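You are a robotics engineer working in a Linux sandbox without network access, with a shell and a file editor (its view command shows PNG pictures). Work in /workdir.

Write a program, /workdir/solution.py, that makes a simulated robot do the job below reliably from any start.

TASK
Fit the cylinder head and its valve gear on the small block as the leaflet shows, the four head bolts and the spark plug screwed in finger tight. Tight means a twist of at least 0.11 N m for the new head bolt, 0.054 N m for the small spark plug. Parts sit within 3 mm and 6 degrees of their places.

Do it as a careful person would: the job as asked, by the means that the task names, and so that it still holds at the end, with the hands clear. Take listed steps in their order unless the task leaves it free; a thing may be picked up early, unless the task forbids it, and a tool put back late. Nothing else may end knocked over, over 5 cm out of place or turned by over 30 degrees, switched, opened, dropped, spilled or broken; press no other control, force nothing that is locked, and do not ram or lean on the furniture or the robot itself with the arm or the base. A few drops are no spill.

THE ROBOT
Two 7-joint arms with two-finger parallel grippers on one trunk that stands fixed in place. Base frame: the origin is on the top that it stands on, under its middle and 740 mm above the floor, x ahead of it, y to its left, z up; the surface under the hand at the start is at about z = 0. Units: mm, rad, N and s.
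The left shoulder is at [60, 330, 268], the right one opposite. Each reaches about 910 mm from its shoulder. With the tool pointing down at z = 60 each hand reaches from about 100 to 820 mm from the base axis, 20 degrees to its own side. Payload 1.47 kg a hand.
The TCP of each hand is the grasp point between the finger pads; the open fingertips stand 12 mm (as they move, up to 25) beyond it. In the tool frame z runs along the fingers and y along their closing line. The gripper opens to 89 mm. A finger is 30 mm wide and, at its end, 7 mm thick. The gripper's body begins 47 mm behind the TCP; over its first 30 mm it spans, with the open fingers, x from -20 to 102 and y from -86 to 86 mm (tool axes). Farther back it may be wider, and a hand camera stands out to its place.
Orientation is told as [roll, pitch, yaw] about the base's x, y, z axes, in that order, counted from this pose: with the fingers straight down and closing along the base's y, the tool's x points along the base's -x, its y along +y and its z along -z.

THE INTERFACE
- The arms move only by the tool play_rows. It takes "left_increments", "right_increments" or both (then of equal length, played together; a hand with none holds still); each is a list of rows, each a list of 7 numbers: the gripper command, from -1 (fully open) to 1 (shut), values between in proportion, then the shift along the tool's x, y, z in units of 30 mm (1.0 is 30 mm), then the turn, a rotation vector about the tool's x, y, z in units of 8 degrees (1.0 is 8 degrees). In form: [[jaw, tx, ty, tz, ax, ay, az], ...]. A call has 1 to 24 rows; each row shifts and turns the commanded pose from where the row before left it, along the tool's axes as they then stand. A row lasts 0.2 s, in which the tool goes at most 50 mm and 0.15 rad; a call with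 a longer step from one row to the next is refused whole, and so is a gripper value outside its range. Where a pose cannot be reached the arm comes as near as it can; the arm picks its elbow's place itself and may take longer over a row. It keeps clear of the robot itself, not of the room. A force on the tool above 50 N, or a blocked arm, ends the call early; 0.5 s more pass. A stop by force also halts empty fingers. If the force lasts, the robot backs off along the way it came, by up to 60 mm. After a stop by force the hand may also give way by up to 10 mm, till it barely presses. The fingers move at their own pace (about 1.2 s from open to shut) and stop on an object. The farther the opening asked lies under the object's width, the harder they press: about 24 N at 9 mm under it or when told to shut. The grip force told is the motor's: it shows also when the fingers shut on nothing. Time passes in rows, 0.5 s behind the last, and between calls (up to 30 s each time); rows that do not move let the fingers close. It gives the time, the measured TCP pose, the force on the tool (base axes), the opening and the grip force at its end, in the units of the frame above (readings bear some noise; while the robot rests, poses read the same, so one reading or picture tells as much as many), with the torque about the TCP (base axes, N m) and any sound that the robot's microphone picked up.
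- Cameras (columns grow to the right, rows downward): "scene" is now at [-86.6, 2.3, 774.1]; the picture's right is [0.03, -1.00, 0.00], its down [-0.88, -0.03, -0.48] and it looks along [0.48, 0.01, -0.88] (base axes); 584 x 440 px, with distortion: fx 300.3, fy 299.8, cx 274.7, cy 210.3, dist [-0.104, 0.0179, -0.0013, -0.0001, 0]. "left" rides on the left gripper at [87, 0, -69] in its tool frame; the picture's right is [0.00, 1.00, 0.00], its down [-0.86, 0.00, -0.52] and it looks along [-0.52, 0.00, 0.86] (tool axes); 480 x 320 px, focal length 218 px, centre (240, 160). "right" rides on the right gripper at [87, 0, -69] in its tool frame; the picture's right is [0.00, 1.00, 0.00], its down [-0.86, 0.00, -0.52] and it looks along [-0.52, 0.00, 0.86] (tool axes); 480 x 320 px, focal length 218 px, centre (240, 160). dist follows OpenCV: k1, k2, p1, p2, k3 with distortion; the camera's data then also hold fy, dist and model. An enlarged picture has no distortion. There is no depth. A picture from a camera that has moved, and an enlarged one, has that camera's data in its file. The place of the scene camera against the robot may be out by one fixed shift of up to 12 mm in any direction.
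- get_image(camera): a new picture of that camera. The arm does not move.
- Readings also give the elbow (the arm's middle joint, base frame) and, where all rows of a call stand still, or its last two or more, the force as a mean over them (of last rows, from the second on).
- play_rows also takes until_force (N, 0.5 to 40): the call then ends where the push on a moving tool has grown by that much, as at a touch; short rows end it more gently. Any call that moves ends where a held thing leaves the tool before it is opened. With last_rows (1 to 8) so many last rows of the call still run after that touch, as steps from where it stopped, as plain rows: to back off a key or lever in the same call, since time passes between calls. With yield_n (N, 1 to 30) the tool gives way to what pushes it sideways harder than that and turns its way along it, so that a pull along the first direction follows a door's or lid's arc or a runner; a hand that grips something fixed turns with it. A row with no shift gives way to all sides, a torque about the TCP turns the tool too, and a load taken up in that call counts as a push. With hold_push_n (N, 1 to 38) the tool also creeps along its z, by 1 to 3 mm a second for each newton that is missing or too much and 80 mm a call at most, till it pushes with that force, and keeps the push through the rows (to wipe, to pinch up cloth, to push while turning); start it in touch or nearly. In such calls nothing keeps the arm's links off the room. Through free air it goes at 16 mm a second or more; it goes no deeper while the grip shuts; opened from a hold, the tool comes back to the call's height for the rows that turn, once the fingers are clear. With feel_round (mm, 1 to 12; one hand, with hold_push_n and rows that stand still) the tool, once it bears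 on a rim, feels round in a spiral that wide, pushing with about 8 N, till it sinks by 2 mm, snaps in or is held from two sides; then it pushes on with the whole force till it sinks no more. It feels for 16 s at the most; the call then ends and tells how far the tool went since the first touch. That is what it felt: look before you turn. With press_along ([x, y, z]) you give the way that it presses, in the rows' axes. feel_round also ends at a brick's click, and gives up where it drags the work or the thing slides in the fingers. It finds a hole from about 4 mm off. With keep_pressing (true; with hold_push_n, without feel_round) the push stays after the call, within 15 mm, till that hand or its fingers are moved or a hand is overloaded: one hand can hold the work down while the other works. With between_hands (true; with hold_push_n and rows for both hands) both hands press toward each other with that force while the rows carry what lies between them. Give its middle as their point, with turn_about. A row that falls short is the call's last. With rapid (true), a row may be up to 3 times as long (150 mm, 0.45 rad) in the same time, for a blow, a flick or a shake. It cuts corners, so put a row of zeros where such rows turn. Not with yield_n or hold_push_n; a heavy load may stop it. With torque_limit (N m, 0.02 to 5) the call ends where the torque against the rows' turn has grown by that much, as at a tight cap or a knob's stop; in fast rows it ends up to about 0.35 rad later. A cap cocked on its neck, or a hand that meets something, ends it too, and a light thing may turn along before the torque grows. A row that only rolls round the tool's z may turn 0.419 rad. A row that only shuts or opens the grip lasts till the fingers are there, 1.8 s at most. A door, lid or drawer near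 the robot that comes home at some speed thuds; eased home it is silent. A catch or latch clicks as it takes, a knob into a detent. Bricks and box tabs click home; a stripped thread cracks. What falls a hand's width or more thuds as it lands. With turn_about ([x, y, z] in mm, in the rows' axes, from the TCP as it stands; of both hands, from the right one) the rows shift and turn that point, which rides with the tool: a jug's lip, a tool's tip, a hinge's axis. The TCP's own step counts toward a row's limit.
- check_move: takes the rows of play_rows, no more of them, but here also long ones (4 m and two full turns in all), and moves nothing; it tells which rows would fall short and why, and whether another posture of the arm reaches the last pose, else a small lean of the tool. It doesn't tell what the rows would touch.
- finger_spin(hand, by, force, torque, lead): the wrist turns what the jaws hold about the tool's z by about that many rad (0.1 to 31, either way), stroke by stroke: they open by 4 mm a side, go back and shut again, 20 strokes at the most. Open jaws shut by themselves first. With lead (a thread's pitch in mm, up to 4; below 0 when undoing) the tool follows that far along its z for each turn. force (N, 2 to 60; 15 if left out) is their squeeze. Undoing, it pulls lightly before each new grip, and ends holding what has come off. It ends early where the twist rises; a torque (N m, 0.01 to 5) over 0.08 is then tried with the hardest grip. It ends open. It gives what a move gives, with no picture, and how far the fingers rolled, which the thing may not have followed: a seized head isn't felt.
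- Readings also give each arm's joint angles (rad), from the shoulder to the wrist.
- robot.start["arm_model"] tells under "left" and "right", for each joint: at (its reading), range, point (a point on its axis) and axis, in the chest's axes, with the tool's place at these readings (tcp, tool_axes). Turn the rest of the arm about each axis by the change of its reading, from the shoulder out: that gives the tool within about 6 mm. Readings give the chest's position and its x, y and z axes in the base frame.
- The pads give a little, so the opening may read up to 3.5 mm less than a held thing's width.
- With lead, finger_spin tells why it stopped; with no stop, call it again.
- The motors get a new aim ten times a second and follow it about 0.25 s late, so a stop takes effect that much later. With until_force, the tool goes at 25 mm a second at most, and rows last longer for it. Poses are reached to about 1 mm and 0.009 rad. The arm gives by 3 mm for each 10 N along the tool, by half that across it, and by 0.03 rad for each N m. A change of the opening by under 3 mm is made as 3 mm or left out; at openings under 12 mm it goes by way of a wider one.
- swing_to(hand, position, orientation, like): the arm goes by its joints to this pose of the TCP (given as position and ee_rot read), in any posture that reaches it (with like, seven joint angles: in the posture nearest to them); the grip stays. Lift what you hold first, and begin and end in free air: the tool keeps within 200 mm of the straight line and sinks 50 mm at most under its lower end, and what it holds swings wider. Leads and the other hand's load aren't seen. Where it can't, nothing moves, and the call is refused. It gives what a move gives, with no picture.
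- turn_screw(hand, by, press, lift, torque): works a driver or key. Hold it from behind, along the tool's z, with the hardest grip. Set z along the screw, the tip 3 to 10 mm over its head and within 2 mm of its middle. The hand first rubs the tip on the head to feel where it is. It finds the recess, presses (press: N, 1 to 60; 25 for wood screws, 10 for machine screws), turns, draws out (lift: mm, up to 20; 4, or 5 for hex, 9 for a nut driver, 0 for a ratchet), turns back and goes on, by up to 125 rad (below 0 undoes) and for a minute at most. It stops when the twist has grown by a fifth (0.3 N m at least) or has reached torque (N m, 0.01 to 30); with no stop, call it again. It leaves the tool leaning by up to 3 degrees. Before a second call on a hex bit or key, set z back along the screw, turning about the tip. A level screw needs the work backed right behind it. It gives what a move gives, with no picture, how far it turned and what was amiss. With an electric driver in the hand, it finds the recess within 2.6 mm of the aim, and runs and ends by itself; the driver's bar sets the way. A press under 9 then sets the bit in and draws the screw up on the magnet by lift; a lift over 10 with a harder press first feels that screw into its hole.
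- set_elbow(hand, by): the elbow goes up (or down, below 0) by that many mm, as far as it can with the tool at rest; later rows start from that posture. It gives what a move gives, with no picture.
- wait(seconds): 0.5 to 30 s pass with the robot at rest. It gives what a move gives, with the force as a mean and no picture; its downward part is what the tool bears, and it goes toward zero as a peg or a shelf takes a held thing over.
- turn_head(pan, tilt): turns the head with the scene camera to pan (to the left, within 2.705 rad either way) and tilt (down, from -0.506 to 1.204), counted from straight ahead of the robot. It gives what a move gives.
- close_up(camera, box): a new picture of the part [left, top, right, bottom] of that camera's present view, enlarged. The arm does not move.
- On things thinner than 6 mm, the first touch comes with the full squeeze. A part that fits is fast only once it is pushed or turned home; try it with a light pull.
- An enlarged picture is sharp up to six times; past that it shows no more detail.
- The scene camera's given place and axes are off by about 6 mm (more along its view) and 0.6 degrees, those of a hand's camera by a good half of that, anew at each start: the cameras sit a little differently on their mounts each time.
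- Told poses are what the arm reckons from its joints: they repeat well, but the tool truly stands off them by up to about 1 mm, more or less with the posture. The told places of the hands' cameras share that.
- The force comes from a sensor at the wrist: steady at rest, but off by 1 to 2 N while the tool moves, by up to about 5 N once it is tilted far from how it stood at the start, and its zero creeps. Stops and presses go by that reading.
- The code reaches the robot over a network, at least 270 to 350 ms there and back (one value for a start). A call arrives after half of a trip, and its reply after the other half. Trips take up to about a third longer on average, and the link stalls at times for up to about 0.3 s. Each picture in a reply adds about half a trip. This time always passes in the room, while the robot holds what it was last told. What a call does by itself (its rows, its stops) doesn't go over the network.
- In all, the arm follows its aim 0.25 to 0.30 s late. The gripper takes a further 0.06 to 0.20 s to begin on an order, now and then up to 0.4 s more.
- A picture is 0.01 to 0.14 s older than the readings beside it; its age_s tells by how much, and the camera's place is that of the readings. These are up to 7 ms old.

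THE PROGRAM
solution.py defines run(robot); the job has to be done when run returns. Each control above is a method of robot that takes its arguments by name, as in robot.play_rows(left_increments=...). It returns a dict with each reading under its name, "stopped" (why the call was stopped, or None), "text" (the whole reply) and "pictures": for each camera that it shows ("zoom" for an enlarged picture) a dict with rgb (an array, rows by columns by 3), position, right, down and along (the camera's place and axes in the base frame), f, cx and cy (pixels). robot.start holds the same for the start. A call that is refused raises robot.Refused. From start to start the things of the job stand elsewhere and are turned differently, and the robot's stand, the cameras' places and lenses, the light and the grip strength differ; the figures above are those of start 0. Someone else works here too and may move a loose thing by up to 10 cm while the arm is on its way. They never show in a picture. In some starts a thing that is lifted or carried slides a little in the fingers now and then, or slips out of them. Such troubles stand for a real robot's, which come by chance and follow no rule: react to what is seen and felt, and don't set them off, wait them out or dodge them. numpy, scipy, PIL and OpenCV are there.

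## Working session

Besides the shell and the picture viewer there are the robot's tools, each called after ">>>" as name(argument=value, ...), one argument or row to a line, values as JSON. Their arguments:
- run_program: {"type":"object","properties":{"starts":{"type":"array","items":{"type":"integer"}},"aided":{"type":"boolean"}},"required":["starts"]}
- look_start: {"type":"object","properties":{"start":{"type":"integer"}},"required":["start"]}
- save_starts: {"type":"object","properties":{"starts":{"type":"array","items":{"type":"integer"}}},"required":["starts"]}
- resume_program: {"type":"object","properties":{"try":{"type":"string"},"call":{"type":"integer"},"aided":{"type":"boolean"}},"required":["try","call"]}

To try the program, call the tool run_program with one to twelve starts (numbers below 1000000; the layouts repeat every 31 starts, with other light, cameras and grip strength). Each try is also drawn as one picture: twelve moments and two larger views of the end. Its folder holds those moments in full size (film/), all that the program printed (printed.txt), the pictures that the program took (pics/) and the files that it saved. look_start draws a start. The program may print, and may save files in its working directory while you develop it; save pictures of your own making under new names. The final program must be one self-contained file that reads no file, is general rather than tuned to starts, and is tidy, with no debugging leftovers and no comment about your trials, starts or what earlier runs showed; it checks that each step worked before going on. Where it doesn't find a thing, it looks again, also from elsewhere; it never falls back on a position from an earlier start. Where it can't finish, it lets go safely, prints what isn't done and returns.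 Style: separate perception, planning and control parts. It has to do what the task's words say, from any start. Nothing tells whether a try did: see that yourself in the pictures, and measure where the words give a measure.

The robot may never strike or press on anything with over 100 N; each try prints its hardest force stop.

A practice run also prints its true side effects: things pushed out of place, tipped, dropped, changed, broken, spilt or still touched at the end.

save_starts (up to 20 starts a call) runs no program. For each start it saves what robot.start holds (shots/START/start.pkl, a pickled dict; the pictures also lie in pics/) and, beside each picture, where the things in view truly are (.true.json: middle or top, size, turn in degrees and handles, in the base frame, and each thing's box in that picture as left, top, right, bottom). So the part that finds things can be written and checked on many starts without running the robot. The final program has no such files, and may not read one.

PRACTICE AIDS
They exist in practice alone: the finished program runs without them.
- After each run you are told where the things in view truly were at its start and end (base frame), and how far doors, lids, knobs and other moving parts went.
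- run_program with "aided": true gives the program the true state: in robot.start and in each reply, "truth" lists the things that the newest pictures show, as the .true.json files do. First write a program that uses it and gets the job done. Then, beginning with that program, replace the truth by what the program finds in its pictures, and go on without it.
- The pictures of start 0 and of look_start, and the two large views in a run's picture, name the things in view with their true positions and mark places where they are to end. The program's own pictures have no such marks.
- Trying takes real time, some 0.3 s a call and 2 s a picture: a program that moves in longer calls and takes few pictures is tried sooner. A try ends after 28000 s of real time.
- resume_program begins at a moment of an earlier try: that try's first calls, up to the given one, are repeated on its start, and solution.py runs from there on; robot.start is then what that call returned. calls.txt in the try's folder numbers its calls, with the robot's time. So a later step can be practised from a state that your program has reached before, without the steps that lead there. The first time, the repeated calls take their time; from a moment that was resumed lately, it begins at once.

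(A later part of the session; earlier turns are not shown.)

```bash
cd /workdir; cat src/d1_plan.py src/d2_routes.py
```

```text
# ----------------------------------------------------------------------------------------------
# Planning: the leaflet's steps, and how a part is taken and where it is put
# ----------------------------------------------------------------------------------------------

@dataclass
class Thread:
    length: float           # how far the part is screwed in from where it is set down
    torque: float           # N m to screw it in with
    tips: float             # the height on the part of the fingertips that turn it
    pitch: float = 1.25


@dataclass(eq=False)
class Step:
    """One picture of the leaflet."""
    kind: Kind
    base: Kind              # the part that the seats are counted from
    places: list            # of its seats
    z: float
    entry: float            # how far above its seat the part is clear of all that guides it
    rim: float              # how far above its seat the surface lies that fingertips can land on
    push: float             # N to seat it with
    slack: float = 7.0      # how far the hand may stop short, as it does when the part has sunk in the fingers
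    drop: float = 4.5       # how far above its seat it may be let go
    play: float = 3.0       # how far beside its seat it may be left
    thread: Thread = None

    def seat(self, scene, place):
        return scene.fitted_ones(self.base)[0].pose @ Pose((*place, self.z))


STEPS = [
    Step(DOWEL, BLOCK, DOWEL_HOLES, DECK - 12, entry=12, rim=12, push=8),
    Step(GASKET, BLOCK, [(0, 0)], DECK, entry=12, rim=0, push=4, slack=3),
    Step(HEAD, BLOCK, [(0, 0)], DECK + 2, entry=10, rim=0, push=10, slack=3),
    Step(SPRING, HEAD, BORES, 12, entry=19, rim=20.3, push=3),
    Step(TAPPET, HEAD, BORES, 19.9, entry=15, rim=12.4, push=7),
    Step(CAMSHAFT, HEAD, [(-3, 0)], 45, entry=16, rim=0, push=5, slack=4),
    Step(CAP, HEAD, [(-38, 0), (38, 0)], 46, entry=10, rim=0, push=4, slack=3, play=1.8),
    Step(WASHER, HEAD, BOLT_HOLES, 60, entry=2, rim=0, push=3, slack=4, play=1.8),
    Step(BOLT, HEAD, BOLT_HOLES, -2, entry=65, rim=65, push=4, drop=32, thread=Thread(8, 0.2, 79.8)),
    Step(PLUG, HEAD, [PLUG_HOLE], 12.2, entry=8, rim=8, push=4, slack=5.5, thread=Thread(4.2, 0.1, 56.5)),
]


@dataclass
class Hold:
    """A place at which a kind of part can be taken."""
    point: tuple            # the middle of what lies between the pads
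    bite: float             # how far the fingertips go past it; below 0, how far they stop short of it
    width: int
    shift: float            # how far it may lie from the middle of the pads
    yaws: tuple = tuple(range(0, 360, 15))
    cost: float = 0.0


HOLDS = {
    DOWEL: [Hold((0, 0, 18.5), 4.5, 10, 11)],
    GASKET: [Hold((0, y, 1), 4, 23, 4, (0, 180)) for y in (-32.6, 32.6)],
    HEAD: [Hold((0, 0, 26.5), 4.5, 30, 10, (0, 180))],
    SPRING: [Hold((0, 0, 19), 2.2, 17, 10), Hold((0, 0, 17), 8, 17, 10)],
    TAPPET: [Hold((0, 0, 14), 2, 22, 10), Hold((0, 0, 11), 8, 22, 10)],
    CAMSHAFT: [Hold((-52, 0, 0), -12, 6, 0, (90, 270)), Hold((-52, 0, 0), -14.5, 6, 0, (90, 270), cost=12)],
    CAP: [Hold((0, 0, 8.5), 5, 56, 9, (0, 180)), Hold((0, 0, 8.5), 5, 18, 9, (90, 270))],
    WASHER: [Hold((0, 0, 1.2), 2.2, 18, 10, (0, 180)),
             Hold((0, 0, 1.2), 2.2, 18, 10, (*range(45, 136, 15), *range(225, 316, 15)), cost=10)],
    BOLT: [Hold((0, 0, 81), 4, 14, 8, tuple(range(30, 360, 60)))],
    PLUG: [Hold((0, 0, 57), 7, 11, 8)],
}
FALLEN_HOLDS = {
    DOWEL: [Hold((0, 0, 18.5), 4.2, 10, 11, (90, 270))],
    GASKET: [replace(hold, bite=1.8) for hold in HOLDS[GASKET]],
    SPRING: [Hold((0, 0, 18), 7.5, 17, 10, (90, 270))],
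    BOLT: [Hold((0, 0, 57), 6, 8, 11, (90, 270))],
    PLUG: [Hold((0, 0, 57), 6.5, 11, 8, (90, 270))],
}
LEANS = (0, -12, 12, -24, 24, -35, 35, -45, 45)
STEEPEST_LEAN = 48


@dataclass(eq=False)
class Transfer:
    """A way to move a part: to its seat, with a turn that its shape leaves free, or else to a spot on the bench."""
    side: str
    part: Part
    hold: Hold
    lean: float
    grasp: Pose = None      # the tool in the part's frame
    opening: int = 0        # while the fingers come down
    turn: Pose = None
    spot: Pose = None

    @property
    def pick(self):
        return self.part.pose @ self.grasp

    def place(self, step, seat, grasp=None):
        """The tool's pose when the part is down, or when the fingertips land before it is."""
        tool = (self.spot or seat @ self.turn) @ (grasp or self.grasp)
        tips = tool([[x, 0, fingertip(self.hold.width)] for x in (-HALF_FINGER, HALF_FINGER)])
        return tool.shifted(max(0, (0 if self.spot else seat.p[2] + step.rim) - tips[:, 2].min()) * Z)

    def drop(self, step, seat, grasp=None):
        """How far the part falls when it is let go."""
        return (self.place(step, seat, grasp) @ (grasp or self.grasp).inverse()).p[2] - (self.spot or seat).p[2]


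def holds_of(part):
    fallen = not part.on_stand if part.kind is GASKET else part.pose.tilt > 30
    return fallen and FALLEN_HOLDS.get(part.kind) or HOLDS[part.kind]


def picks(part, hold, lean):
    """The poses of a tool that leans so much about its closing line at a hold, each with its cost."""
    point, depth = part.pose(hold.point), fingertip(hold.width)
    for closing in (part.pose.R @ heading(yaw + 90) for yaw in hold.yaws):
        down = unit(closing[2] * closing - Z)
        axes = rotation(closing, lean) @ np.transpose([np.cross(closing, down), closing, down])
        if hold.bite < 0:
            yield 0, Pose(point + (hold.bite - depth) * axes[:, 2], axes)
            continue
        for shift in {share * hold.shift for share in (-1, -0.5, 0, 0.5, 1)}:
            lost = HALF_FINGER * abs(axes[2, 0]) + shift * axes[2, 0]
            if lost < 1.1 * hold.bite:
                tips = point + (lost - hold.bite) * Z - shift * axes[:, 0]
                yield (shift / 4) ** 2 + 15 * (lost / hold.bite) ** 2, Pose(tips - depth * axes[:, 2], axes)


def seat_turns(kind):
    """The turns that a part may be seated with, each with its cost. A rolled camshaft has to be taken again."""
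    if kind is CAMSHAFT:
        return [(100 * (roll != 0) + 2.5 * abs(roll), Pose(R=rotation(X, roll))) for roll in range(-180, 180, 5)]
    return [(0, Pose.level((0, 0, 0), yaw)) for yaw in np.arange(0, 360, kind.period or 15)]


def strain(side, tool):
    """How awkward a pose is for an arm; infinite where it is out of reach or the robot is in its own way."""
    wrist = tool(-200 * Z) - 200 * Z
    radius, twist = apart(wrist, SHOULDER[side]), abs(wrist_twist(side, tool))
    heights = (30, 130, 250, 370, 430)
    spare = min(radius - np.interp(wrist[2], heights, (172, 150, 130, 110, 110)),
                np.interp(wrist[2], heights, (722, 715, 680, 620, 570)) - radius)
    by_other, by_mast = apart(wrist, SHOULDER[OTHER_SIDE[side]]), off_segment(MAST, SHOULDER[side], wrist)
    if spare < 0 or twist > 170 or tool.tilt > STEEPEST_LEAN or by_other < 155 or by_mast < 95:
        return np.inf
    excesses = ((50 - spare) / 7, twist / 90, (twist - 135) / 4, (270 - by_other) / 9, (130 - by_mast) / 4)
    return sum(max(0, excess) ** 2 for excess in excesses)


def crowding(scene, tool, width, besides):
    """The cost of how near the hand comes to other things, the fingers and the rest of it taken apart."""
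    points = hand_points(width)
    room = scene.clearance(tool(points), besides)
    cost = 0.0
    for part, needed, wanted in ((points[:, 2] > -22, 1, 5), (points[:, 2] <= -22, 3, 18)):
        least = room[part].min()
        cost += 30 * max(0, 1 - least / wanted) ** 2 + 40 * max(0, needed - least) + np.maximum(wanted - room[part], 0).mean()
    return cost


def cheapest(*stages):
    """The chain of choices of least total cost. Each stage gives the (cost, choice) pairs that can follow a choice."""
    queue, serial = [(0.0, 0, 0, None)], 0
    while queue:
        cost, _, depth, choice = heappop(queue)
        if depth == len(stages):
            return choice
        for extra, option in stages[depth](choice):
            if np.isfinite(extra):
                serial += 1
                heappush(queue, (cost + extra, serial, depth + 1, option))
    return None


class Planner:
    """Finds the easiest way to bring one of some parts to a seat, or to where it is easier to take."""

    def __init__(self, scene, step, seat, parts, sides, shunned, stopovers):
        self.scene, self.step, self.seat, self.parts = scene, step, seat, parts
        self.sides = sides          # the cost of using each arm
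        self.shunned = shunned      # arms and poses that did not work
        self.stopover_cost = np.inf if step.kind.stand or stopovers > 1 else 100 + 300 * stopovers
        self.turns, self.end_costs = seat_turns(step.kind), {}

    def best(self):
        return cheapest(self._holds, self._picks, self._openings, self._aims, self._ends, self._room_at_end)

    def _reach(self, side, tool):
        return strain(side, tool) + sum(
            15 + 150 * max(0, 1 - np.linalg.norm(other.turn_to(tool)) / 40)
            for other_side, other in self.shunned if other_side == side and np.linalg.norm(other.p - tool.p) < 45)

    @cached_property
    def _spots(self):
        """Open places on the bench, with a cost for being tight or far from the middle."""
        places = np.array([(x, y, 0) for x in range(220, 481, 20) for y in range(-340, 341, 20)], float)
        room = self.scene.open_ground(places) - self.step.kind.radius
        costs = np.where(room > 10, np.maximum(0, 80 - room) / 2 + np.maximum(0, abs(places[:, 1]) - 120) / 8, np.inf)
        spots = []
        for index in np.argsort(costs):
            if len(spots) < 5 and all(apart(places[index], place) > 90 for _, place in spots):
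                spots.append((costs[index], places[index]))
        return spots

    def _holds(self, _):
        for side, part, lean in product(self.sides, self.parts, LEANS):
            for hold in holds_of(part):
                yield self.sides[side] + hold.cost + 14 * (lean != 0) + (lean / 8) ** 2, Transfer(side, part, hold, lean)

    def _picks(self, way):
        for cost, tool in picks(way.part, way.hold, way.lean):
            cost += self._reach(way.side, tool)
            for spare in (12, 7):
                yield cost + 12 - spare, replace(way, grasp=way.part.pose.inverse() @ tool, opening=way.hold.width + spare)

    def _openings(self, way):
        through_bore = [way.part] if way.part.kind is GASKET else []
        yield crowding(self.scene, way.pick, way.opening, through_bore), way

    def _aims(self, way):
        """To the seat, or to one of the spots."""
        yield 0, way
        if np.isfinite(self.stopover_cost):
            for cost, place in self._spots:
                yield self.stopover_cost + cost, replace(way, spot=Pose(place))

    def _ends(self, way):
        if way.spot:
            ends = [(0, replace(way, spot=way.spot.turned(Z, yaw))) for yaw in range(0, 360, 45)]
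        else:
            ends = [(cost, replace(way, turn=turn)) for cost, turn in self.turns]
        for cost, end in ends:
            tool, drop = end.place(self.step, self.seat), end.drop(self.step, self.seat)
            if drop <= (2.5 if way.spot else self.step.drop):
                yield cost + self._reach(way.side, tool) + (tool.tilt / 8) ** 2, end

    def _room_at_end(self, way):
        tool = way.place(self.step, self.seat).shifted(2 * Z)
        key = (*tool.p.round(1), *tool.R[:, :2].ravel().round(2), way.hold.width)
        if key not in self.end_costs:
            self.end_costs[key] = crowding(self.scene, tool, way.hold.width + 6, self.parts)
        yield self.end_costs[key], way


def screw_grasp(scene, step, part, sides):
    """The arm and the tool's pose with which a screw that stands in its hole is best turned."""
    hold = HOLDS[part.kind][0]
    tools = [Pose.tool(part.pose.p + (step.thread.tips + fingertip(hold.width)) * Z, part.pose.yaw + yaw) for yaw in hold.yaws]
    return cheapest(lambda _: ((sides[side] + strain(side, tool), (side, tool)) for side in sides for tool in tools),
                    lambda choice: [(crowding(scene, choice[1], hold.width + 8, [part]), choice)])


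# ----------------------------------------------------------------------------------------------
# Planning: routes and viewpoints
# ----------------------------------------------------------------------------------------------

def bulk(width, held):
    """Points all over the hand and what it holds, also where that may sink to, in the tool's frame."""
    points = hand_points(round(width))
    if held is None:
        return points
    load = np.vstack([held.pose(solid.surface(12)) for solid in held.kind.solids])
    return np.vstack([points, load, load + 10 * Z])


def depth_in_rack(part):
    return max(0.0, part.kind.stand - part.corners[:, 2].min()) if part.on_stand else 0.0


def free_height(scene, tool, points, margin):
    """The lowest height, from the tool's own up, at which these points of it have room."""
    for rise in range(0, 320, 10):
        if scene.clearance(tool(points) + rise * Z).min() > margin:
            break
    return tool.p[2] + rise


def sweep(side, start, twist, goal):
    """Poses from start to goal in even steps round the shoulder, which never wind the wrist up."""
    def polar(tool, turn):
        azimuth = bearing(tool.p - SHOULDER[side])
        lean = rotation(Z, -azimuth) @ Pose.tool(tool.p, tool.yaw).turn_to(tool)
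        return np.array([azimuth, turn, apart(tool.p, SHOULDER[side]), tool.p[2], *lean])

    first, last = polar(start, twist), polar(goal, wrist_twist(side, goal))
    change = last - first
    length = np.linalg.norm([np.radians(change[0]) * max(first[2], last[2]), change[2], change[3]])
    count = int(np.ceil(max(1, length / 38, (abs(change[0] + change[1]) + np.linalg.norm(change[4:])) / 8)))
    poses = []
    for azimuth, turn, radius, z, *lean in first + np.linspace(0, 1, count + 1)[:, None] * change:
        upright = Pose.tool(SHOULDER[side] + radius * heading(azimuth) + z * Z, azimuth + turn + 180)
        poses.append(upright.turned(rotation(Z, azimuth) @ lean, 1))
    return poses


def route(scene, side, start, twist, goal, points):
    """Poses that lead from start to goal over all that stands between, and no higher than needed."""
    poses = sweep(side, start, twist, goal)
    floor = min(105, 40 + apart(start.p, goal.p) / 2)
    needed = [free_height(scene, tool.shifted(max(0, floor - tool(points)[:, 2].min()) * Z), points, 14) for tool in poses]
    needed = ndimage.maximum_filter1d(np.where(needed > np.array([tool.p[2] for tool in poses]) + 1, needed, 0), 3)
    heights = np.maximum(needed, [tool.p[2] for tool in poses])
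    heights = np.minimum(np.maximum.accumulate(heights), np.maximum.accumulate(heights[::-1])[::-1])
    path = [Pose((*tool.p[:2], z), tool.R) for tool, z in zip(poses, heights)] + [goal]
    return [tool for before, tool in zip([start] + path, path)
            if np.linalg.norm(tool.p - before.p) + np.linalg.norm(before.turn_to(tool)) > 0.3]


def transfer_routes(scene, way, start, twist, place, entry):
    """The poses that lead from start to a transfer's pick, and those that lead from start by there to its place."""
    above = way.pick.shifted((30 + depth_in_rack(way.part)) * Z)
    there = route(scene, way.side, start, twist, above, bulk(way.opening, None))
    laden = bulk(way.hold.width, Part(way.part.kind, way.grasp.inverse()))
    onward = route(scene, way.side, above, wrist_twist(way.side, above), place.shifted((entry + 4) * Z), laden)
    return there + [way.pick], there + onward + [place]


def viewpoint(target, yaw, height, lean):
    """The upright tool whose camera looks at a target from this height, so many degrees off the vertical."""
    axes = Pose.tool((0, 0, 0), yaw)
    return axes.shifted(target + height * Z + axes(X) * height * np.tan(np.radians(lean)) - axes(HAND_CAMERA.p))


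def viewpoints(scene, side, target, yaw, width, height=170, lean=12):
    """Poses in reach and in the clear that show a target, those most like the wish first."""
    options = []
    for turn, rise, slant in product((0, -30, 30, -70, 70, -110, 110, -150, 150, 180), (0, 35, 70, 120), (0, 10, 20)):
        tool = viewpoint(target, yaw + turn, height + rise, lean + slant * np.sign(28 - lean))
        options.append((abs(turn) / 2 + rise / 8 + slant + strain(side, tool) / 2, tool))
    for cost, tool in sorted(options, key=lambda option: option[0]):
        if np.isfinite(cost) and scene.clearance(tool(hand_points(round(width)))).min() > 14:
            if not any(part.hides(target[None] + 2 * Z, tool(HAND_CAMERA.p))[0] for part in scene.parts if part.distance(target) > 3):
                yield tool


def park_pose(side):
    azimuth = 65 * SIDE_SIGN[side]
    return Pose.tool(SHOULDER[side] + 330 * heading(azimuth) + 400 * Z, azimuth + 180)


def survey_poses(side, again):
    """A sweep high over the arm's half of the bench; when it has to look again, from other places."""
    xs, ys, yaw = ((170, 310, 450, 560), (600, 330, 60), 180) if again else ((220, 400, 580), (480, 150), 180)
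    places = [(x, y * SIDE_SIGN[side], 370) for index, y in enumerate(ys) for x in xs[::(-1) ** index]]
    return [tool for tool in (Pose.tool(place, yaw) for place in places) if np.isfinite(strain(side, tool))]


def calibration_viewpoints(scene, side):
    """The choices for views of the deck from two heights at each of three turns of the wrist."""
    deck = scene.block.pose(DECK * Z)
    wishes = ((-90, 170, 17), (-90, 270, 30), (0, 170, 30), (0, 270, 12), (90, 270, 30), (90, 170, 17))
    return [viewpoints(scene, side, deck, plain_yaw(side, deck) + twist, FULL_OPENING, height, lean) for twist, height, lean in wishes]
```

```bash
cd /workdir; cat src/e_control.py
```

```text
# ----------------------------------------------------------------------------------------------
# Control
# ----------------------------------------------------------------------------------------------

class Setback(Exception):
    """A try at something went wrong; another one may succeed. `tool` is a pose that did not work."""

    def __init__(self, what, tool=None):
        super().__init__(what)
        self.tool = tool


class Defeat(Exception):
    """The job cannot be finished."""


class Arm:
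    """Moves one arm to poses in the base frame and takes pictures with its camera."""

    ROW_MM, ROW_DEGREES, ROWS_PER_CALL = 30.0, 8.0, 24

    def __init__(self, robot, side, readings):
        self.robot, self.side, self.readings = robot, side, readings
        self.aim = self.pose
        self.jaw = self._jaw_for(self.width)
        self.camera = Camera()

    # Readings

    def _reading(self, name):
        return self.readings[f'{self.side}_{name}']

    @property
    def pose(self):
        axes = Rotation.from_euler('xyz', self._reading('ee_rot')).as_matrix() @ TOOL_DOWN
        return Pose(self._reading('position'), axes)

    @property
    def width(self):
        return self._reading('grip_width')

    @property
    def twist(self):
        """The wrist's turn from the middle of its range."""
        last_joint = np.degrees(self._reading('joint angles')[6]) * SIDE_SIGN[self.side]
        twist = wrist_twist(self.side, self.pose)
        return twist + 360 * round((last_joint - twist) / 360)

    # Rows

    @staticmethod
    def _jaw_for(width):
        return float(np.clip(1 - 2 * width / FULL_OPENING, -1, 1))

    def _rows(self, goals, step, turn):
        """Rows through the goals, rounded as the robot rounds them, each with the pose it ends at."""
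        rows, at = [], self.aim
        for goal in goals:
            start, spin = at, at.turn_to(goal)
            count = int(np.ceil(max(np.linalg.norm(goal.p - start.p) / step, np.linalg.norm(spin) / turn, 1)))
            for share in np.arange(1, count + 1) / count:
                wanted = Pose(start.p + share * (goal.p - start.p), rotation(spin, share) @ start.R)
                shift = (at.R.T @ (wanted.p - at.p)).round(1)
                angles = (at.R.T @ at.turn_to(wanted)).round(1)
                at = at @ Pose(shift, rotation(angles, 1))
                row = [self.jaw, *(shift / self.ROW_MM), *(angles / self.ROW_DEGREES)]
                rows.append(([float(value) for value in row], at))
        return rows

    def _call(self, control, **arguments):
        try:
            reply = getattr(self.robot, control)(**arguments)
        except self.robot.Refused as refusal:
            raise Setback(f'{control} was refused: {refusal}') from refusal
        self.readings.update(reply)
        return reply

    def _play(self, rows, **options):
        return self._call('play_rows', **{f'{self.side}_increments': rows}, **options)

    def _still(self, count, **options):
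        return self._play([[self.jaw] + [0.0] * 6] * count, **options)

    def _anchor(self):
        """Keeps the reckoned aim within the arm's known play of the measured pose."""
        pose = self.pose
        spin = np.clip(pose.turn_to(self.aim), -0.25, 0.25)
        self.aim = Pose(pose.p + np.clip(self.aim.p - pose.p, -0.5, 0.5), rotation(spin, 1) @ pose.R)

    # Moves

    def can_reach(self, goals):
        goals = goals or [self.aim]
        for thin in range(1, len(goals) + 1):
            rows = [row for row, _ in self._rows(goals[::-thin][::-1], 600, 120)]
            if len(rows) <= self.ROWS_PER_CALL:
                break
        return 'fall short' not in self._call('check_move', **{f'{self.side}_increments': rows})['text']

    def move(self, *goals, step=45.0, turn=8.3, **guard):
        """Goes through the goals. Tells whether it got to the last one."""
        rows = self._rows(goals, step, turn)
        for first in range(0, len(rows), self.ROWS_PER_CALL):
            batch = rows[first:first + self.ROWS_PER_CALL]
            reply = self._play([row for row, _ in batch], **guard)
            if reply['stopped'] or 'out of reach' in reply['text']:
                self.aim = self.pose
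                return False
            self.aim = batch[-1][1]
        self._anchor()
        return True

    def settle(self, goal):
        """Goes to a goal nearby in free air and corrects what is left of the error."""
        for _ in range(3):
            if np.abs(goal.p - self.pose.p).max() < 0.55 and np.abs(self.pose.turn_to(goal)).max() < 0.3:
                break
            self.move(goal)

    def rise(self, by, **options):
        return self.move(self.aim.shifted(by * Z), **options)

    def press(self, force, seconds, **options):
        """Creeps straight down until the tool pushes with this force, and more where a lean blurs its feel."""
        if self.aim.tilt > 2:
            options['press_along'] = (-self.aim.R[2]).round(3).tolist()
        self._still(int(np.clip(seconds / 0.2, 2, self.ROWS_PER_CALL)), hold_push_n=force + self.aim.tilt // 12, **options)
        self.aim = self.pose

    def grip(self, width):
        self.jaw = self._jaw_for(width)
        self._still(1)

    def spin(self, radians, thread):
        """Screws what stands between the fingers in or, below 0, out. Tells why it stopped, if it did."""
        reply = self._call('finger_spin', hand=self.side, by=radians, torque=thread.torque,
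                           lead=float(np.sign(radians) * thread.pitch))
        self.aim, self.jaw = self.pose, self._jaw_for(self.width)
        return reply['stopped']

    def swing(self, goal):
        """Goes by the joints to an upright goal, into the plain posture with the elbow up."""
        azimuth = float(np.radians(bearing(goal.p - SHOULDER[self.side])))
        self._call('swing_to', hand=self.side, position=goal.p.tolist(), orientation=[0.0, 0.0, float(np.radians(goal.yaw))],
                   like=[-SIDE_SIGN[self.side] * azimuth, -0.4, 0.0, 1.9, 0.0, 1.6, 0.0])
        self.aim = self.pose

    # Pictures

    def pictures(self, left, top, width, tiles=1):
        """Enlarged views that tile a box of the camera's picture."""
        wide = 3 * int(np.ceil(width / tiles / 3))
        high = wide * 2 // 3
        left, top = int(np.clip(left, 0, 480 - tiles * wide)), int(np.clip(top, 0, 320 - tiles * high))
        views = []
        for row, column in np.ndindex(tiles, tiles):
            x, y = left + column * wide, top + row * high
            reply = self._call('close_up', camera=self.side, box=[x, y, x + wide, y + high])
            views.append(View(reply['pictures']['zoom'], self.camera, Part(fingers(round(self.width)), self.pose)))
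        return views

    def overview(self):
        """All that the camera sees beside the fingers."""
        return self.pictures(102, 6, 276, tiles=2)

    def pictures_of(self, points, margin, tiles=1):
        """Enlarged views that take in these points, and so many mm round them."""
        seen = (self.pose @ HAND_CAMERA @ self.camera.mount).inverse()(points)
        depths = np.maximum(seen[:, 2:], 20)
        pixels = (240, 160) + HAND_FOCAL * seen[:, :2] / depths
        room = HAND_FOCAL * margin / depths
        low, high = np.clip([(pixels - room).min(0), (pixels + room).max(0)], 0, (480, 320))
        width = np.clip(max((high - low) * (1, 1.5)), 80 * tiles, 474)
        return self.pictures(*((low + high) / 2 - (width / 2, width / 3)), width, tiles)


class Hands:
    """Takes one arm at a time about the bench while the other is parked, and handles parts with it."""

    HOVER = 30.0

    def __init__(self, robot, scene):
        readings = dict(robot.start)
        self.arms = {side: Arm(robot, side, readings) for side in SIDE_SIGN}
        self.scene = scene
        self.blocks = {}        # the block's pose as each arm reckons it, once its camera is calibrated
        self.arm = None         # the arm that is out
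        self.held = None        # the part in its hand, in the tool's frame
        self.held_width = 0.0

    @property
    def grasp(self):
        """The tool in the held part's frame."""
        return self.held.pose.inverse()

    # Getting about

    def path(self, goal):
        arm = self.arm
        return route(self.scene, arm.side, arm.aim, arm.twist, goal, bulk(arm.width, self.held))

    def visit(self, tools):
        """Goes to the first of these poses that the arm can get to. Tells whether there was one."""
        paths = (self.path(tool) for tool in islice(tools, 10))
        return any(self.arm.can_reach(path) and self.arm.move(*path) for path in paths)

    def travel(self, goal):
        for _ in range(2):
            arrived = self.arm.move(*self.path(goal))
            self.check_hold()
            if arrived:
                return
            self.arm.rise(50)
        raise Setback(f'the {self.arm.side} arm did not get through', goal)

    def fold(self, arm):
        """Parks an arm by its joints, from high over the bench."""
        arm.move(Pose((min(arm.aim.p[0], 380), arm.aim.p[1], 400), arm.aim.R))
        arm.swing(park_pose(arm.side))

    def park(self):
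        if self.arm:
            goal = park_pose(self.arm.side)
            if self.arm.move(*self.path(goal)):
                with suppress(Setback):
                    self.arm.swing(goal)
            else:
                self.arm.rise(150)
                self.fold(self.arm)
        self.arm = None

    def use(self, side):
        if self.arm is not self.arms[side]:
            self.park()
            self.arm = self.arms[side]
        if side in self.blocks:
            self.scene.see_block_at(self.blocks[side])

    def sides(self):
        """The cost of going on with each arm that is fit for work."""
        return {side: 8 * (self.arms[side] is not self.arm) for side in self.blocks}

    def in_turn(self):
        return sorted(self.arms, key=lambda side: self.arms[side] is not self.arm)

    # Handling

    def hover(self, tool, opening):
        self.arm.grip(opening)
        self.travel(tool.shifted(self.HOVER * Z))

    def reach_down(self, tool):
        """Lowers the open fingers from where they hover, the last bit slowly."""
        arm = self.arm
        arm.settle(tool.shifted(self.HOVER * Z))
        if arm.move(*(tool.shifted(height * Z) for height in (4, 2.7, 1.6, 0.7, 0)), step=5, until_force=6):
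            arm.settle(tool)
        elif arm.pose.p[2] > tool.p[2] + 2:
            arm.rise(self.HOVER, step=12)
            raise Setback('the fingers met something', tool)

    def take(self, way):
        """Closes on a part from where the hand hovers, and lifts it."""
        arm, part = self.arm, way.part
        self.reach_down(way.pick)
        arm.grip(0)
        width = arm.width
        if abs(width - way.hold.width) > 3.5:
            self.let_go(way.opening)
            self.scene.lose(part)
            raise Setback(f'the fingers missed the {part.kind.name}', way.pick)
        planned, point = way.grasp.inverse(), way.hold.point
        actual = arm.pose.inverse() @ part.pose
        self.held, self.held_width = Part(part.kind, planned.shifted((actual(point) - planned(point)) * [1, 0, 1])), width
        self.scene.loose.remove(part)
        lifted = arm.rise(self.HOVER + depth_in_rack(part), step=12)
        self.check_hold()
        if not lifted:
            raise Setback(f'the {part.kind.name} did not come up', way.pick)

    def check_hold(self):
        if self.held and self.arm.width < self.held_width - 3:
            part, self.held = self.held.moved(self.arm.pose), None
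            self.scene.lose(part)
            raise Setback(f'the {part.kind.name} slipped out of the fingers')

    def lower(self, goal, push):
        """Presses down until the tool is at the goal or sinks no more. Gives the mm that it stays above it."""
        arm = self.arm
        for _ in range(5):
            before = arm.pose.p[2] - goal.p[2]
            arm.press(push, 1.2 + max(0, before) / 14)
            self.check_hold()
            left = arm.pose.p[2] - goal.p[2]
            if left < 0.7 or before - left < 0.4:
                break
        return left

    def insert(self, goal, entry, push, slack):
        """Brings the held part down through its guides, feeling for them if it lands beside. Tells whether it went in."""
        self.travel(goal.shifted((entry + 4) * Z))
        self.arm.settle(goal.shifted((entry + 4) * Z))
        left = self.lower(goal, push)
        if left > slack and entry > slack:
            self.arm.press(push + 4, 2, feel_round=3)
            left = self.lower(goal, push)
        return left <= slack

    def let_go(self, opening):
        self.arm.grip(opening)
        self.held = None
        self.arm.rise(self.HOVER, step=12)

    def release(self):
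        self.let_go(self.held_width + 7)

    def screw_in(self, thread):
        """Turns the screw between the fingers till it stops. Tells whether it is tight and how far the hand sank."""
        start = self.arm.pose.p[2]
        for _ in range(4):
            stopped = self.arm.spin(31, thread)
            if stopped:
                break
        return 'torque asked for' in (stopped or ''), start - self.arm.pose.p[2]
```

```bash
cd /workdir; cat src/f_job.py; cat dev/x_log.py
```

```text
# ----------------------------------------------------------------------------------------------
# The job: looking
# ----------------------------------------------------------------------------------------------

class Eyes:
    """Takes the hands' cameras to where they are needed, and keeps the scene up to date."""

    def __init__(self, hands):
        self.hands, self.scene = hands, hands.scene
        self.sweeps = 0
        self.doubted = []       # places where a view from the side did not bear out the one from above

    # The whole bench

    def sweep_bench(self):
        """Views of the whole bench, from other places than the last time."""
        hands, views = self.hands, []
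        for side in hands.in_turn():
            hands.use(side)
            own = [view for tool in survey_poses(side, self.sweeps % 2) if hands.visit([tool]) for view in hands.arm.overview()]
            if own and hands.arm.camera.wood is None:
                hands.arm.camera.wood = bench_hue(own)
            views += own
        self.sweeps += 1
        return views

    def calibrate(self, side, sweep):
        hands, block = self.hands, self.scene.block
        hands.use(side)
        deck, camera = block.pose(BLOCK.edges[:, 0]), hands.arm.camera
        views = [view for tools in calibration_viewpoints(self.scene, side) if hands.visit(tools)
                 for view in hands.arm.pictures_of(deck, 12)]
        if len(views) < 5:
            views += [view for view in sweep if view.camera is camera and view.shows(deck.mean(0), 20)]
        block = calibrate(camera, views, block)
        if block:
            hands.blocks[side] = block.pose

    def get_bearings(self):
        hands, scene, views = self.hands, self.scene, []
        for arm in hands.arms.values():
            hands.fold(arm)
        while scene.block is None and self.sweeps < 2:
            views += self.sweep_bench()
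            scene.find_block(views)
        if scene.block is None:
            raise Defeat('the block is not in sight')
        scene.map_heights(views)
        for side in hands.in_turn():
            self.calibrate(side, views)
        if not hands.blocks:
            raise Defeat('neither camera sees the block well')
        hands.use(min(hands.blocks, key=hands.sides().get))
        scene.take_stock(views)

    def survey(self):
        self.scene.take_stock(self.sweep_bench())

    def seek(self, kind, near):
        """Looks round a place for a part that is gone. Tells whether it was found."""
        hands, scene, before = self.hands, self.scene, self.scene.loose_ones(kind)
        for turn in (0, 90):
            yaw = plain_yaw(hands.arm.side, near) + turn
            if hands.visit(viewpoints(scene, hands.arm.side, near * [1, 1, 0], yaw, hands.arm.width, 340, 20)):
                scene.find_missing(kind, hands.arm.overview())
            found = [part for part in scene.loose_ones(kind) if part not in before]
            if found:
                if found[0].on_stand and apart(found[0].middle, near) > 12:
                    self.survey()
                return True
        return False

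    # Single parts

    def look_at(self, part, yaw, lean=12, height=None):
        """Goes above a part and takes a picture of it; none where no viewpoint is in reach."""
        hands, corners = self.hands, part.corners
        top = np.array([*part.middle[:2], corners[:, 2].max()])
        tools = viewpoints(self.scene, hands.arm.side, top, yaw, hands.arm.width, height or 140 + part.kind.radius / 2, lean)
        return hands.arm.pictures_of(corners, 12) if hands.visit(tools) else []

    def sight(self, part, views, reach, trust=1.0, **plays):
        """Moves a part to where the views show it, or with less trust only part of the way. Tells whether they show it."""
        if not views:
            return False
        score, seen = locate(part, views, self.scene.besides(part), reach, 30 if part.period == 60 else 6, **plays)
        if score > convincing(part.kind):
            part.pose = part.pose.turned(part.pose.turn_to(seen.pose), trust).shifted(trust * (seen.pose.p - part.pose.p))
        return score > convincing(part.kind)

    def study_shaft(self, shaft, views):
        """Measures the camshaft's height, slope and roll from above and from two or three more sides."""
        arm, along = self.hands.arm, bearing(shaft.pose.R[:, 0])
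        lobes = arm.pictures_of(shaft.pose([(-18, 0, 0), (24, 0, 0)]), 15)
        for yaw in sorted(along + np.array([-65, 65, 180]), key=lambda yaw: wrap(yaw - plain_yaw(arm.side, shaft.middle))):
            slanted = self.look_at(shaft, yaw, lean=42, height=125)
            views = views + slanted
            lobes += arm.pictures_of(shaft.pose([(-18, 0, 0), (24, 0, 0)]), 15) if slanted else []
        self.sight(shaft, views, 3, height_play=10, tip_play=3)
        shaft.pose = read_roll(shaft, lobes, self.scene.besides(shaft))

    def examine(self, way):
        """Measures a loose part from above. Gives the views."""
        part = way.part
        views = self.look_at(part, way.pick.yaw)
        if not views:
            raise Setback(f'no view of the {part.kind.name}', way.pick)
        if not self.sight(part, views, 8):
            self.scene.lose(part)
            self.seek(part.kind, part.middle)
            raise Setback(f'the {part.kind.name} is not where it was')
        if part.kind is CAMSHAFT:
            self.study_shaft(part, views)
        return views

    def confirm(self, part, from_above):
        """Checks, from where the hand hovers, that a part is still there and as high as it was taken to be."""
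        views, others = self.hands.arm.pictures_of(part.corners, 8), self.scene.besides(part)
        if share_in_sight(part, views[0], others) < 0.4 or any(apart(part.middle, place) < 3 for place in self.doubted):
            return
        score, seen = locate(part, views, others, 2.5, 3)
        if score > 0.8 * convincing(part.kind) and apart(seen.middle, part.middle) < 2:
            return
        _, seen = locate(part, from_above + views, others, 2, 3, height_play=10)
        if min(agreement(seen, [view], others)[0] for view in from_above + views) < 0.8 * convincing(part.kind):
            self.doubted.append(part.middle)
            raise Setback(f'the {part.kind.name} has moved')
        part.pose = seen.pose

    def watch_load(self, hold):
        """Sees how the held part lies between the pads by now."""
        hands, tool = self.hands, self.hands.arm.pose
        part = hands.held.moved(tool)
        part = follow_slide(part, hands.arm.pictures_of(part.corners, 8), part.pose(hold.point), tool.R[:, 1])
        hands.held = part.moved(tool.inverse())

    def look_over(self, part):
        """Measures a part on the block from above, and with it what it lies on. Tells whether the part was seen."""
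        arm, scene = self.hands.arm, self.scene
        heads = scene.fitted_ones(HEAD)
        wide = self.look_at(heads[0] if heads else Part(GASKET, scene.block.pose.shifted(DECK * Z)), arm.pose.yaw, height=190)
        for other in heads + scene.bare_washers():
            if other is not part:
                self.sight(other, wide, 4, trust=0.5 if other.kind is HEAD else 1)
        close = arm.pictures_of(part.corners, 10) if wide and part.kind.radius < 50 else wide
        seen = self.sight(part, close, 4) or self.sight(part, close, 14)
        if seen and part.kind is CAMSHAFT:
            self.study_shaft(part, close)
        return seen

    def gauge(self, part):
        """Measures how high a part stands, from where the hand hovers and from above."""
        arm = self.hands.arm
        self.sight(part, arm.pictures_of(part.corners, 10) + self.look_at(part, arm.pose.yaw), 2, height_play=10)


# ----------------------------------------------------------------------------------------------
# The job: the leaflet, step by step
# ----------------------------------------------------------------------------------------------

class Job:
    TRIES = 10
    ROLL_PLAY = 3.5

    def __init__(self, robot):
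        self.scene = Scene()
        self.hands = Hands(robot, self.scene)
        self.eyes = Eyes(self.hands)
        self.tight = []
        self.corrections = Counter()    # per seat, how often its part had to be taken again

    def do(self):
        self.eyes.get_bearings()
        for index, step in enumerate(STEPS):
            for _ in range(len(step.places) + 4):
                vacancies = self.vacancies(STEPS[:index + 1])
                if vacancies:
                    self.fill(*vacancies[0])
            if self.vacancies(STEPS[:index + 1]):
                raise Defeat('the parts do not stay on their seats')
            for part in self.scene.fitted_ones(step.kind) if step.thread else ():
                self.tighten(step, part)

    def vacancies(self, steps):
        return [(step, place) for step in steps for place in step.places if not self.filled(step, place)]

    def filled(self, step, place):
        return bool(self.scene.fitted_ones(step.base) and self.scene.fitted_at(step.kind, step.seat(self.scene, place).p))

    def undone(self):
        screws = [part for step in STEPS if step.thread for part in self.scene.fitted_ones(step.kind)]
        return ([f'fit a {step.kind.name}' for step, _ in self.vacancies(STEPS)]
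                + [f'tighten a {part.kind.name}' for part in screws if part not in self.tight])

    # Fitting

    def fill(self, step, place):
        """Puts a part on one seat."""
        hands, shunned, stopovers = self.hands, [], 0
        for _ in range(self.TRIES):
            way = None
            try:
                way, views = self.prepare(step, place, shunned, stopovers)
                hands.hover(way.pick, way.opening)
                self.eyes.confirm(way.part, views)
                hands.take(way)
                if way.spot:
                    stopovers += 1
                    self.set_down(way.part, way.spot)
                else:
                    self.seat(step, place, way)
            except Setback as setback:
                print(f'Trying again: {setback}.')
                shunned += [(hands.arm.side, setback.tool)] if setback.tool and hands.arm else []
                if way and way.part not in self.scene.parts:
                    self.recover(step, place, way)
            if self.filled(step, place):
                return
        raise Defeat(f'the {step.kind.name} could not be fitted')

    def supply(self, kind):
        """The loose parts to choose from; one that lies askew on the block comes first."""
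        scene = self.scene
        for attempt in range(4):
            if not scene.loose_ones(kind):
                scene.lost = scene.lost if attempt < 2 else scene.lost[-1:]
                self.eyes.survey()
        if not scene.loose_ones(kind):
            raise Defeat(f'no {kind.name} is in sight')
        return [part for part in scene.loose_ones(kind) if part.middle[2] > DECK - 15] or scene.loose_ones(kind)

    def prepare(self, step, place, shunned, stopovers):
        """Plans a transfer that rests on a close look at its part, and that the arm says it can go."""
        hands, parts, views, seen_by = self.hands, self.supply(step.kind), [], None
        for _ in range(16):
            way = Planner(self.scene, step, step.seat(self.scene, place), parts, hands.sides(), shunned, stopovers).best()
            if way is None:
                break
            hands.use(way.side)
            if seen_by != way.side:
                hands.arm.grip(way.opening)
                parts, views, seen_by = [way.part], self.eyes.examine(way), way.side
                continue
            goal = way.place(step, step.seat(self.scene, place))
            paths = transfer_routes(self.scene, way, hands.arm.aim, hands.arm.twist, goal, step.entry)
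            refused = next((path[-1] for path in paths if not hands.arm.can_reach(path)), None)
            if refused is None:
                return way, views
            shunned.append((way.side, refused))
        hands.park()
        raise Setback(f'no way to take the {step.kind.name}')

    def set_down(self, part, pose):
        """Puts the held part on the bench or back in its rack."""
        hands = self.hands
        part.pose = pose
        hands.insert(pose @ hands.grasp, depth_in_rack(part) + 4, push=4, slack=8)
        hands.release()
        self.scene.loose.append(part)

    def recover(self, step, place, way):
        """After a setback on the way, puts a part back where it was taken from, or looks for it if it got away."""
        hands, scene = self.hands, self.scene
        with suppress(Setback):
            if hands.held:
                return self.set_down(way.part, way.part.pose)
        if hands.held:
            raise Defeat(f'the {step.kind.name} cannot be put back')
        last_seen, seat = scene.lost[-1].middle, step.seat(scene, place)
        hands.arm.rise(hands.HOVER, step=12)
        if not self.eyes.seek(step.kind, last_seen) and way.turn and apart(last_seen, seat.p) < 25:
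            self.inspect(step, place, Part(step.kind, seat @ way.turn), meant=False)

    def seat(self, step, place, way):
        """Puts the held part on its seat and looks at it."""
        hands, scene, part = self.hands, self.scene, way.part
        seat = step.seat(scene, place)
        washer = scene.fitted_at(WASHER, seat.p) if step.kind is BOLT else None
        aim = seat.shifted((washer.pose.p - seat.p) * [0.5, 0.5, 0]) if washer else seat
        if step.kind in WIDE_KINDS:
            hands.travel(way.place(step, aim, hands.grasp).shifted((step.entry + 18) * Z))
            self.eyes.watch_load(way.hold)
        goal = way.place(step, aim, hands.grasp)
        if not hands.insert(goal, step.entry - way.drop(step, aim, hands.grasp), step.push, step.slack):
            hands.arm.move(goal.shifted((step.entry + 8) * Z), step=12)
            raise Setback(f'the {step.kind.name} does not go in', goal)
        part.pose = Pose((*(hands.arm.pose @ hands.held.pose).p[:2], seat.p[2]), (seat @ way.turn).R)
        hands.release()
        if not self.inspect(step, place, part, meant=abs(roll_of(way.turn)) < 1):
            scene.lose(part)
            if not self.eyes.seek(step.kind, seat.p):
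                scene.fitted.append(part)

    def inspect(self, step, place, part, meant):
        """Looks for a part on its seat, and at the washers round it. Tells whether it was seen."""
        scene = self.scene
        scene.fitted.append(part)
        if not self.eyes.look_over(part):
            scene.fitted.remove(part)
            return False
        self.review(step, place, part, meant)
        for washer in scene.bare_washers():
            if min(apart(washer.pose.p, step.seat(scene, hole).p) for hole in BOLT_HOLES) > 2.8:
                scene.loosen(washer)
        return True

    def review(self, step, place, part, meant):
        """Counts a part as loose again unless it lies well on its seat; each correction makes the test milder."""
        off = step.seat(self.scene, place).inverse() @ part.pose
        faults = [apart(off.p, (0, 0)) / step.play, off.p[2] / 3, abs(roll_of(off)) / self.ROLL_PLAY]
        if max(faults) > 1 + 0.35 * self.corrections[step, place]:
            self.corrections[step, place] += meant
            self.scene.loosen(part)

    # Tightening

    def tighten(self, step, part):
        """Screws a part in until it is tight and down."""
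        hands, eyes, thread = self.hands, self.eyes, step.thread
        width = HOLDS[step.kind][0].width
        for _ in range(4):
            try:
                choice = screw_grasp(self.scene, step, part, hands.sides())
                if choice is None:
                    break
                side, tool = choice
                hands.use(side)
                hands.arm.grip(width + 8)
                eyes.sight(part, eyes.look_at(part, tool.yaw), 5)
                _, tool = screw_grasp(self.scene, step, part, {side: 0}) or choice
                hands.hover(tool, width + 8)
                hands.reach_down(tool)
                tight, sunk = hands.screw_in(thread)
                hands.arm.rise(hands.HOVER + 10, step=12)
                home = step.seat(self.scene, (0, 0)).p[2] - thread.length
                part.pose = part.pose.shifted(-np.clip(sunk, 0, max(0, part.pose.p[2] - home)) * Z)
                if tight and part.pose.p[2] > home + 2:
                    eyes.gauge(part)
                if tight and part.pose.p[2] < home + 2.5:
                    self.tight.append(part)
                    return
            except Setback as setback:
                print(f'Trying again: {setback}.')
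        raise Defeat(f'the {step.kind.name} could not be tightened')

    def withdraw(self):
        """Lets go of what is held, low over the bench, and parks the arm."""
        hands = self.hands
        with suppress(Setback):
            if hands.held:
                hands.lower(hands.arm.pose.shifted(-hands.arm.pose.p[2] * Z), push=4)
                hands.release()
        with suppress(Setback):
            hands.park()


def run(robot):
    job = Job(robot)
    try:
        job.do()
    except (Setback, Defeat) as reason:
        print(f'Stopped: {reason}. Not done: {"; ".join(job.undone())}.')
    job.withdraw()


import pickle as _pk, time as _tm, traceback as _tb, signal as _sg, os as _os, sys as _sys
_T0=_tm.time(); _out=open('log.txt','w'); _bin=open('views.pkl','wb'); _J=[None]; _N=[0,0]; _LIMIT=55*60
np.set_printoptions(precision=2,suppress=True,linewidth=200)
_NAMES={'head':'cylinder head','gasket':'head gasket','camshaft':'short camshaft','cap':'camshaft cap','bolt':'head bolt','plug':'spark plug','washer':'head washer','tappet':'tappet','spring':'valve spring','dowel':'head dowel'}
class _Abort(BaseException): pass
def _alarm(*a): raise _Abort('watchdog')
def _arm_alarm(t):
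    try: _sg.signal(_sg.SIGALRM,_alarm); _sg.alarm(t)
    except ValueError: pass
def _rd(): return _J[0].hands.arms['left'].readings
def _say(s): print(f"{_N[0]:4d} {_rd()['clock']:5.0f} {_tm.time()-_T0:4.0f} {s}",file=_out,flush=True)
def _dp(p): return (p.kind.name,p.pose.p.copy(),p.pose.R.copy())
def _true(p):
    tr=[t for t in _rd().get('truth',[]) if _NAMES.get(p.kind.name,'?') in t['name']]
    if not tr: return ''
    t=min(tr,key=lambda t:np.linalg.norm(t['centre']-p.middle)); d=t['centre']-p.middle
    return f" true{d.round(1)} t{t['tilt']}" if np.linalg.norm(d)<25 else ' true?'
def _wrap(cls,name,after):
    f=getattr(cls,name)
    def g(self,*a,**k):
        r=f(self,*a,**k); after(self,r,*a,**k); return r
    setattr(cls,name,g)
_call0=Arm._call
def _call(self,control,**k):
    if _tm.time()-_T0>_LIMIT: raise _Abort('time limit')
    _arm_alarm(900); r=_call0(self,control,**k); _arm_alarm(500); _N[0]+=1
    t=r['text']; extra=[l for l in t.split('\n') if any(w in l for w in ('sound','out of reach','fall short','felt','first touch','rolled'))]
    if r.get('stopped') or extra: _say(f"   {control} {self.side[0]} {[x for x in k if 'incre' not in x and x not in('hand','by','torque','lead')]} at{self.pose.p.round()} STOP={r.get('stopped')} | {' / '.join(extra)[:260]}")
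    return r
Arm._call=_call
def _pics(self,views,*a,**k):
    J=_J[0]; who=[]; f=_sys._getframe(2)
    while f and len(who)<6: who.append(f.f_code.co_name); f=f.f_back
    who=[w for w in who if w not in('g','pictures_of','<genexpr>','<listcomp>')]
    for v in views:
        _N[1]+=1
        _pk.dump(dict(n=_N[1],call=_N[0],who=who,side=self.side,jpg=cv2.imencode('.jpg',v.rgb,[cv2.IMWRITE_JPEG_QUALITY,96,cv2.IMWRITE_JPEG_SAMPLING_FACTOR,cv2.IMWRITE_JPEG_SAMPLING_FACTOR_444])[1],
            f=v.f,centre=v.centre,told=v.told.__dict__,mount=v.camera.mount.__dict__,wood=v.camera.wood,hand=v.hand.pose.__dict__,width=round(self.width),
            parts=[_dp(p) for p in J.scene.parts],held=J.hands.held and _dp(J.hands.held),truth=_rd().get('truth',[])),_bin)
    _bin.flush()
_wrap(Arm,'pictures',_pics)
def _held(h,what):
    if h.held:
        p=h.held.moved(h.arm.pose); h.arm.pictures_of(p.corners,6)
        _say(f"  {what} #{_N[1]} {p.kind.name} {p.middle.round(1)} w{h.arm.width:.1f} F{np.array(h.arm._reading('force')).round(1)}{_true(p)}")
_rise0=Arm.rise
def _rise(self,by,**k):
    h=_J[0].hands; lifting=_sys._getframe(1).f_code.co_name=='take'
    if lifting: _held(h,'gripped')
    r=_rise0(self,by,**k)
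    if lifting: _held(h,'lifted')
    return r
Arm.rise=_rise
_wrap(Hands,'travel',lambda h,r,goal:_held(h,'entry'))
_wrap(Hands,'lower',lambda h,r,goal,push:_say(f"  lowered left={r:.1f} aside{(h.arm.pose.p-goal.p)[:2].round(1)}"))
_wrap(Hands,'screw_in',lambda h,r,t:_say(f"  screwed {r}"))
_wrap(Eyes,'get_bearings',lambda e,r:_say(f"bearings {[(s,p.p.round(1),round(p.yaw,1)) for s,p in e.hands.blocks.items()]} missing {[(k.name,e.scene.missing(k)) for k in LOOSE_KINDS if e.scene.missing(k)]}"))
_wrap(Eyes,'survey',lambda e,r:_say(f"SURVEY missing {[(k.name,e.scene.missing(k)) for k in LOOSE_KINDS if e.scene.missing(k)]}"))
_wrap(Eyes,'seek',lambda e,r,kind,near:_say(f"SEEK {kind.name} {near.round()} {r} {[p.middle.round() for p in e.scene.loose_ones(kind)]}"))
_wrap(Eyes,'examine',lambda e,r,way:_say(f"  examined #{_N[1]} {way.part.kind.name} {way.part.middle.round(1)}{_true(way.part)}"+(f" roll{roll_of(way.part.pose):.1f}" if way.part.kind is CAMSHAFT else '')))
_wrap(Eyes,'confirm',lambda e,r,part,v:_say(f"  confirmed #{_N[1]} {part.middle.round(1)}{_true(part)}"))
_wrap(Eyes,'look_over',lambda e,r,part:r or _say(f"  NOT SEEN #{_N[1]} {part.kind.name}{_true(part)}"))
def _prep(j,r,step,place,*a):
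    w=r[0]; _say(f"way {step.kind.name} {w.side} lean{w.lean} hold{holds_of(w.part).index(w.hold)} tw{wrist_twist(w.side,w.pick):.0f} open{w.opening} g{w.grasp.p.round()} crowd{crowding(j.scene,w.pick,w.opening,[w.part]):.0f}"+(f" SPOT{w.spot.p}" if w.spot else f" seat tilt{w.place(step,step.seat(j.scene,place)).tilt:.0f}"))
_wrap(Job,'prepare',_prep)
def _rev(j,r,step,place,part,meant):
    off=step.seat(j.scene,place).inverse()@part.pose
    _say(f"  placed #{_N[1]} {part.kind.name} off{off.p.round(1)} roll{roll_of(off):.1f}{_true(part)} {'ok' if part in j.scene.fitted else 'AGAIN'}")
_wrap(Job,'review',_rev)
_wrap(Setback,'__init__',lambda s,r,what,tool=None:_say(f"SETBACK {what}"))
_wrap(Job,'__init__',lambda j,r,robot:_J.__setitem__(0,j))
_run=run
def run(robot):
    try: _run(robot); _say('END '+str(_J[0].undone()))
    except BaseException: print(_tb.format_exc()[-900:]); _say('CRASH '+_tb.format_exc()[-1500:])
    _arm_alarm(0)
```

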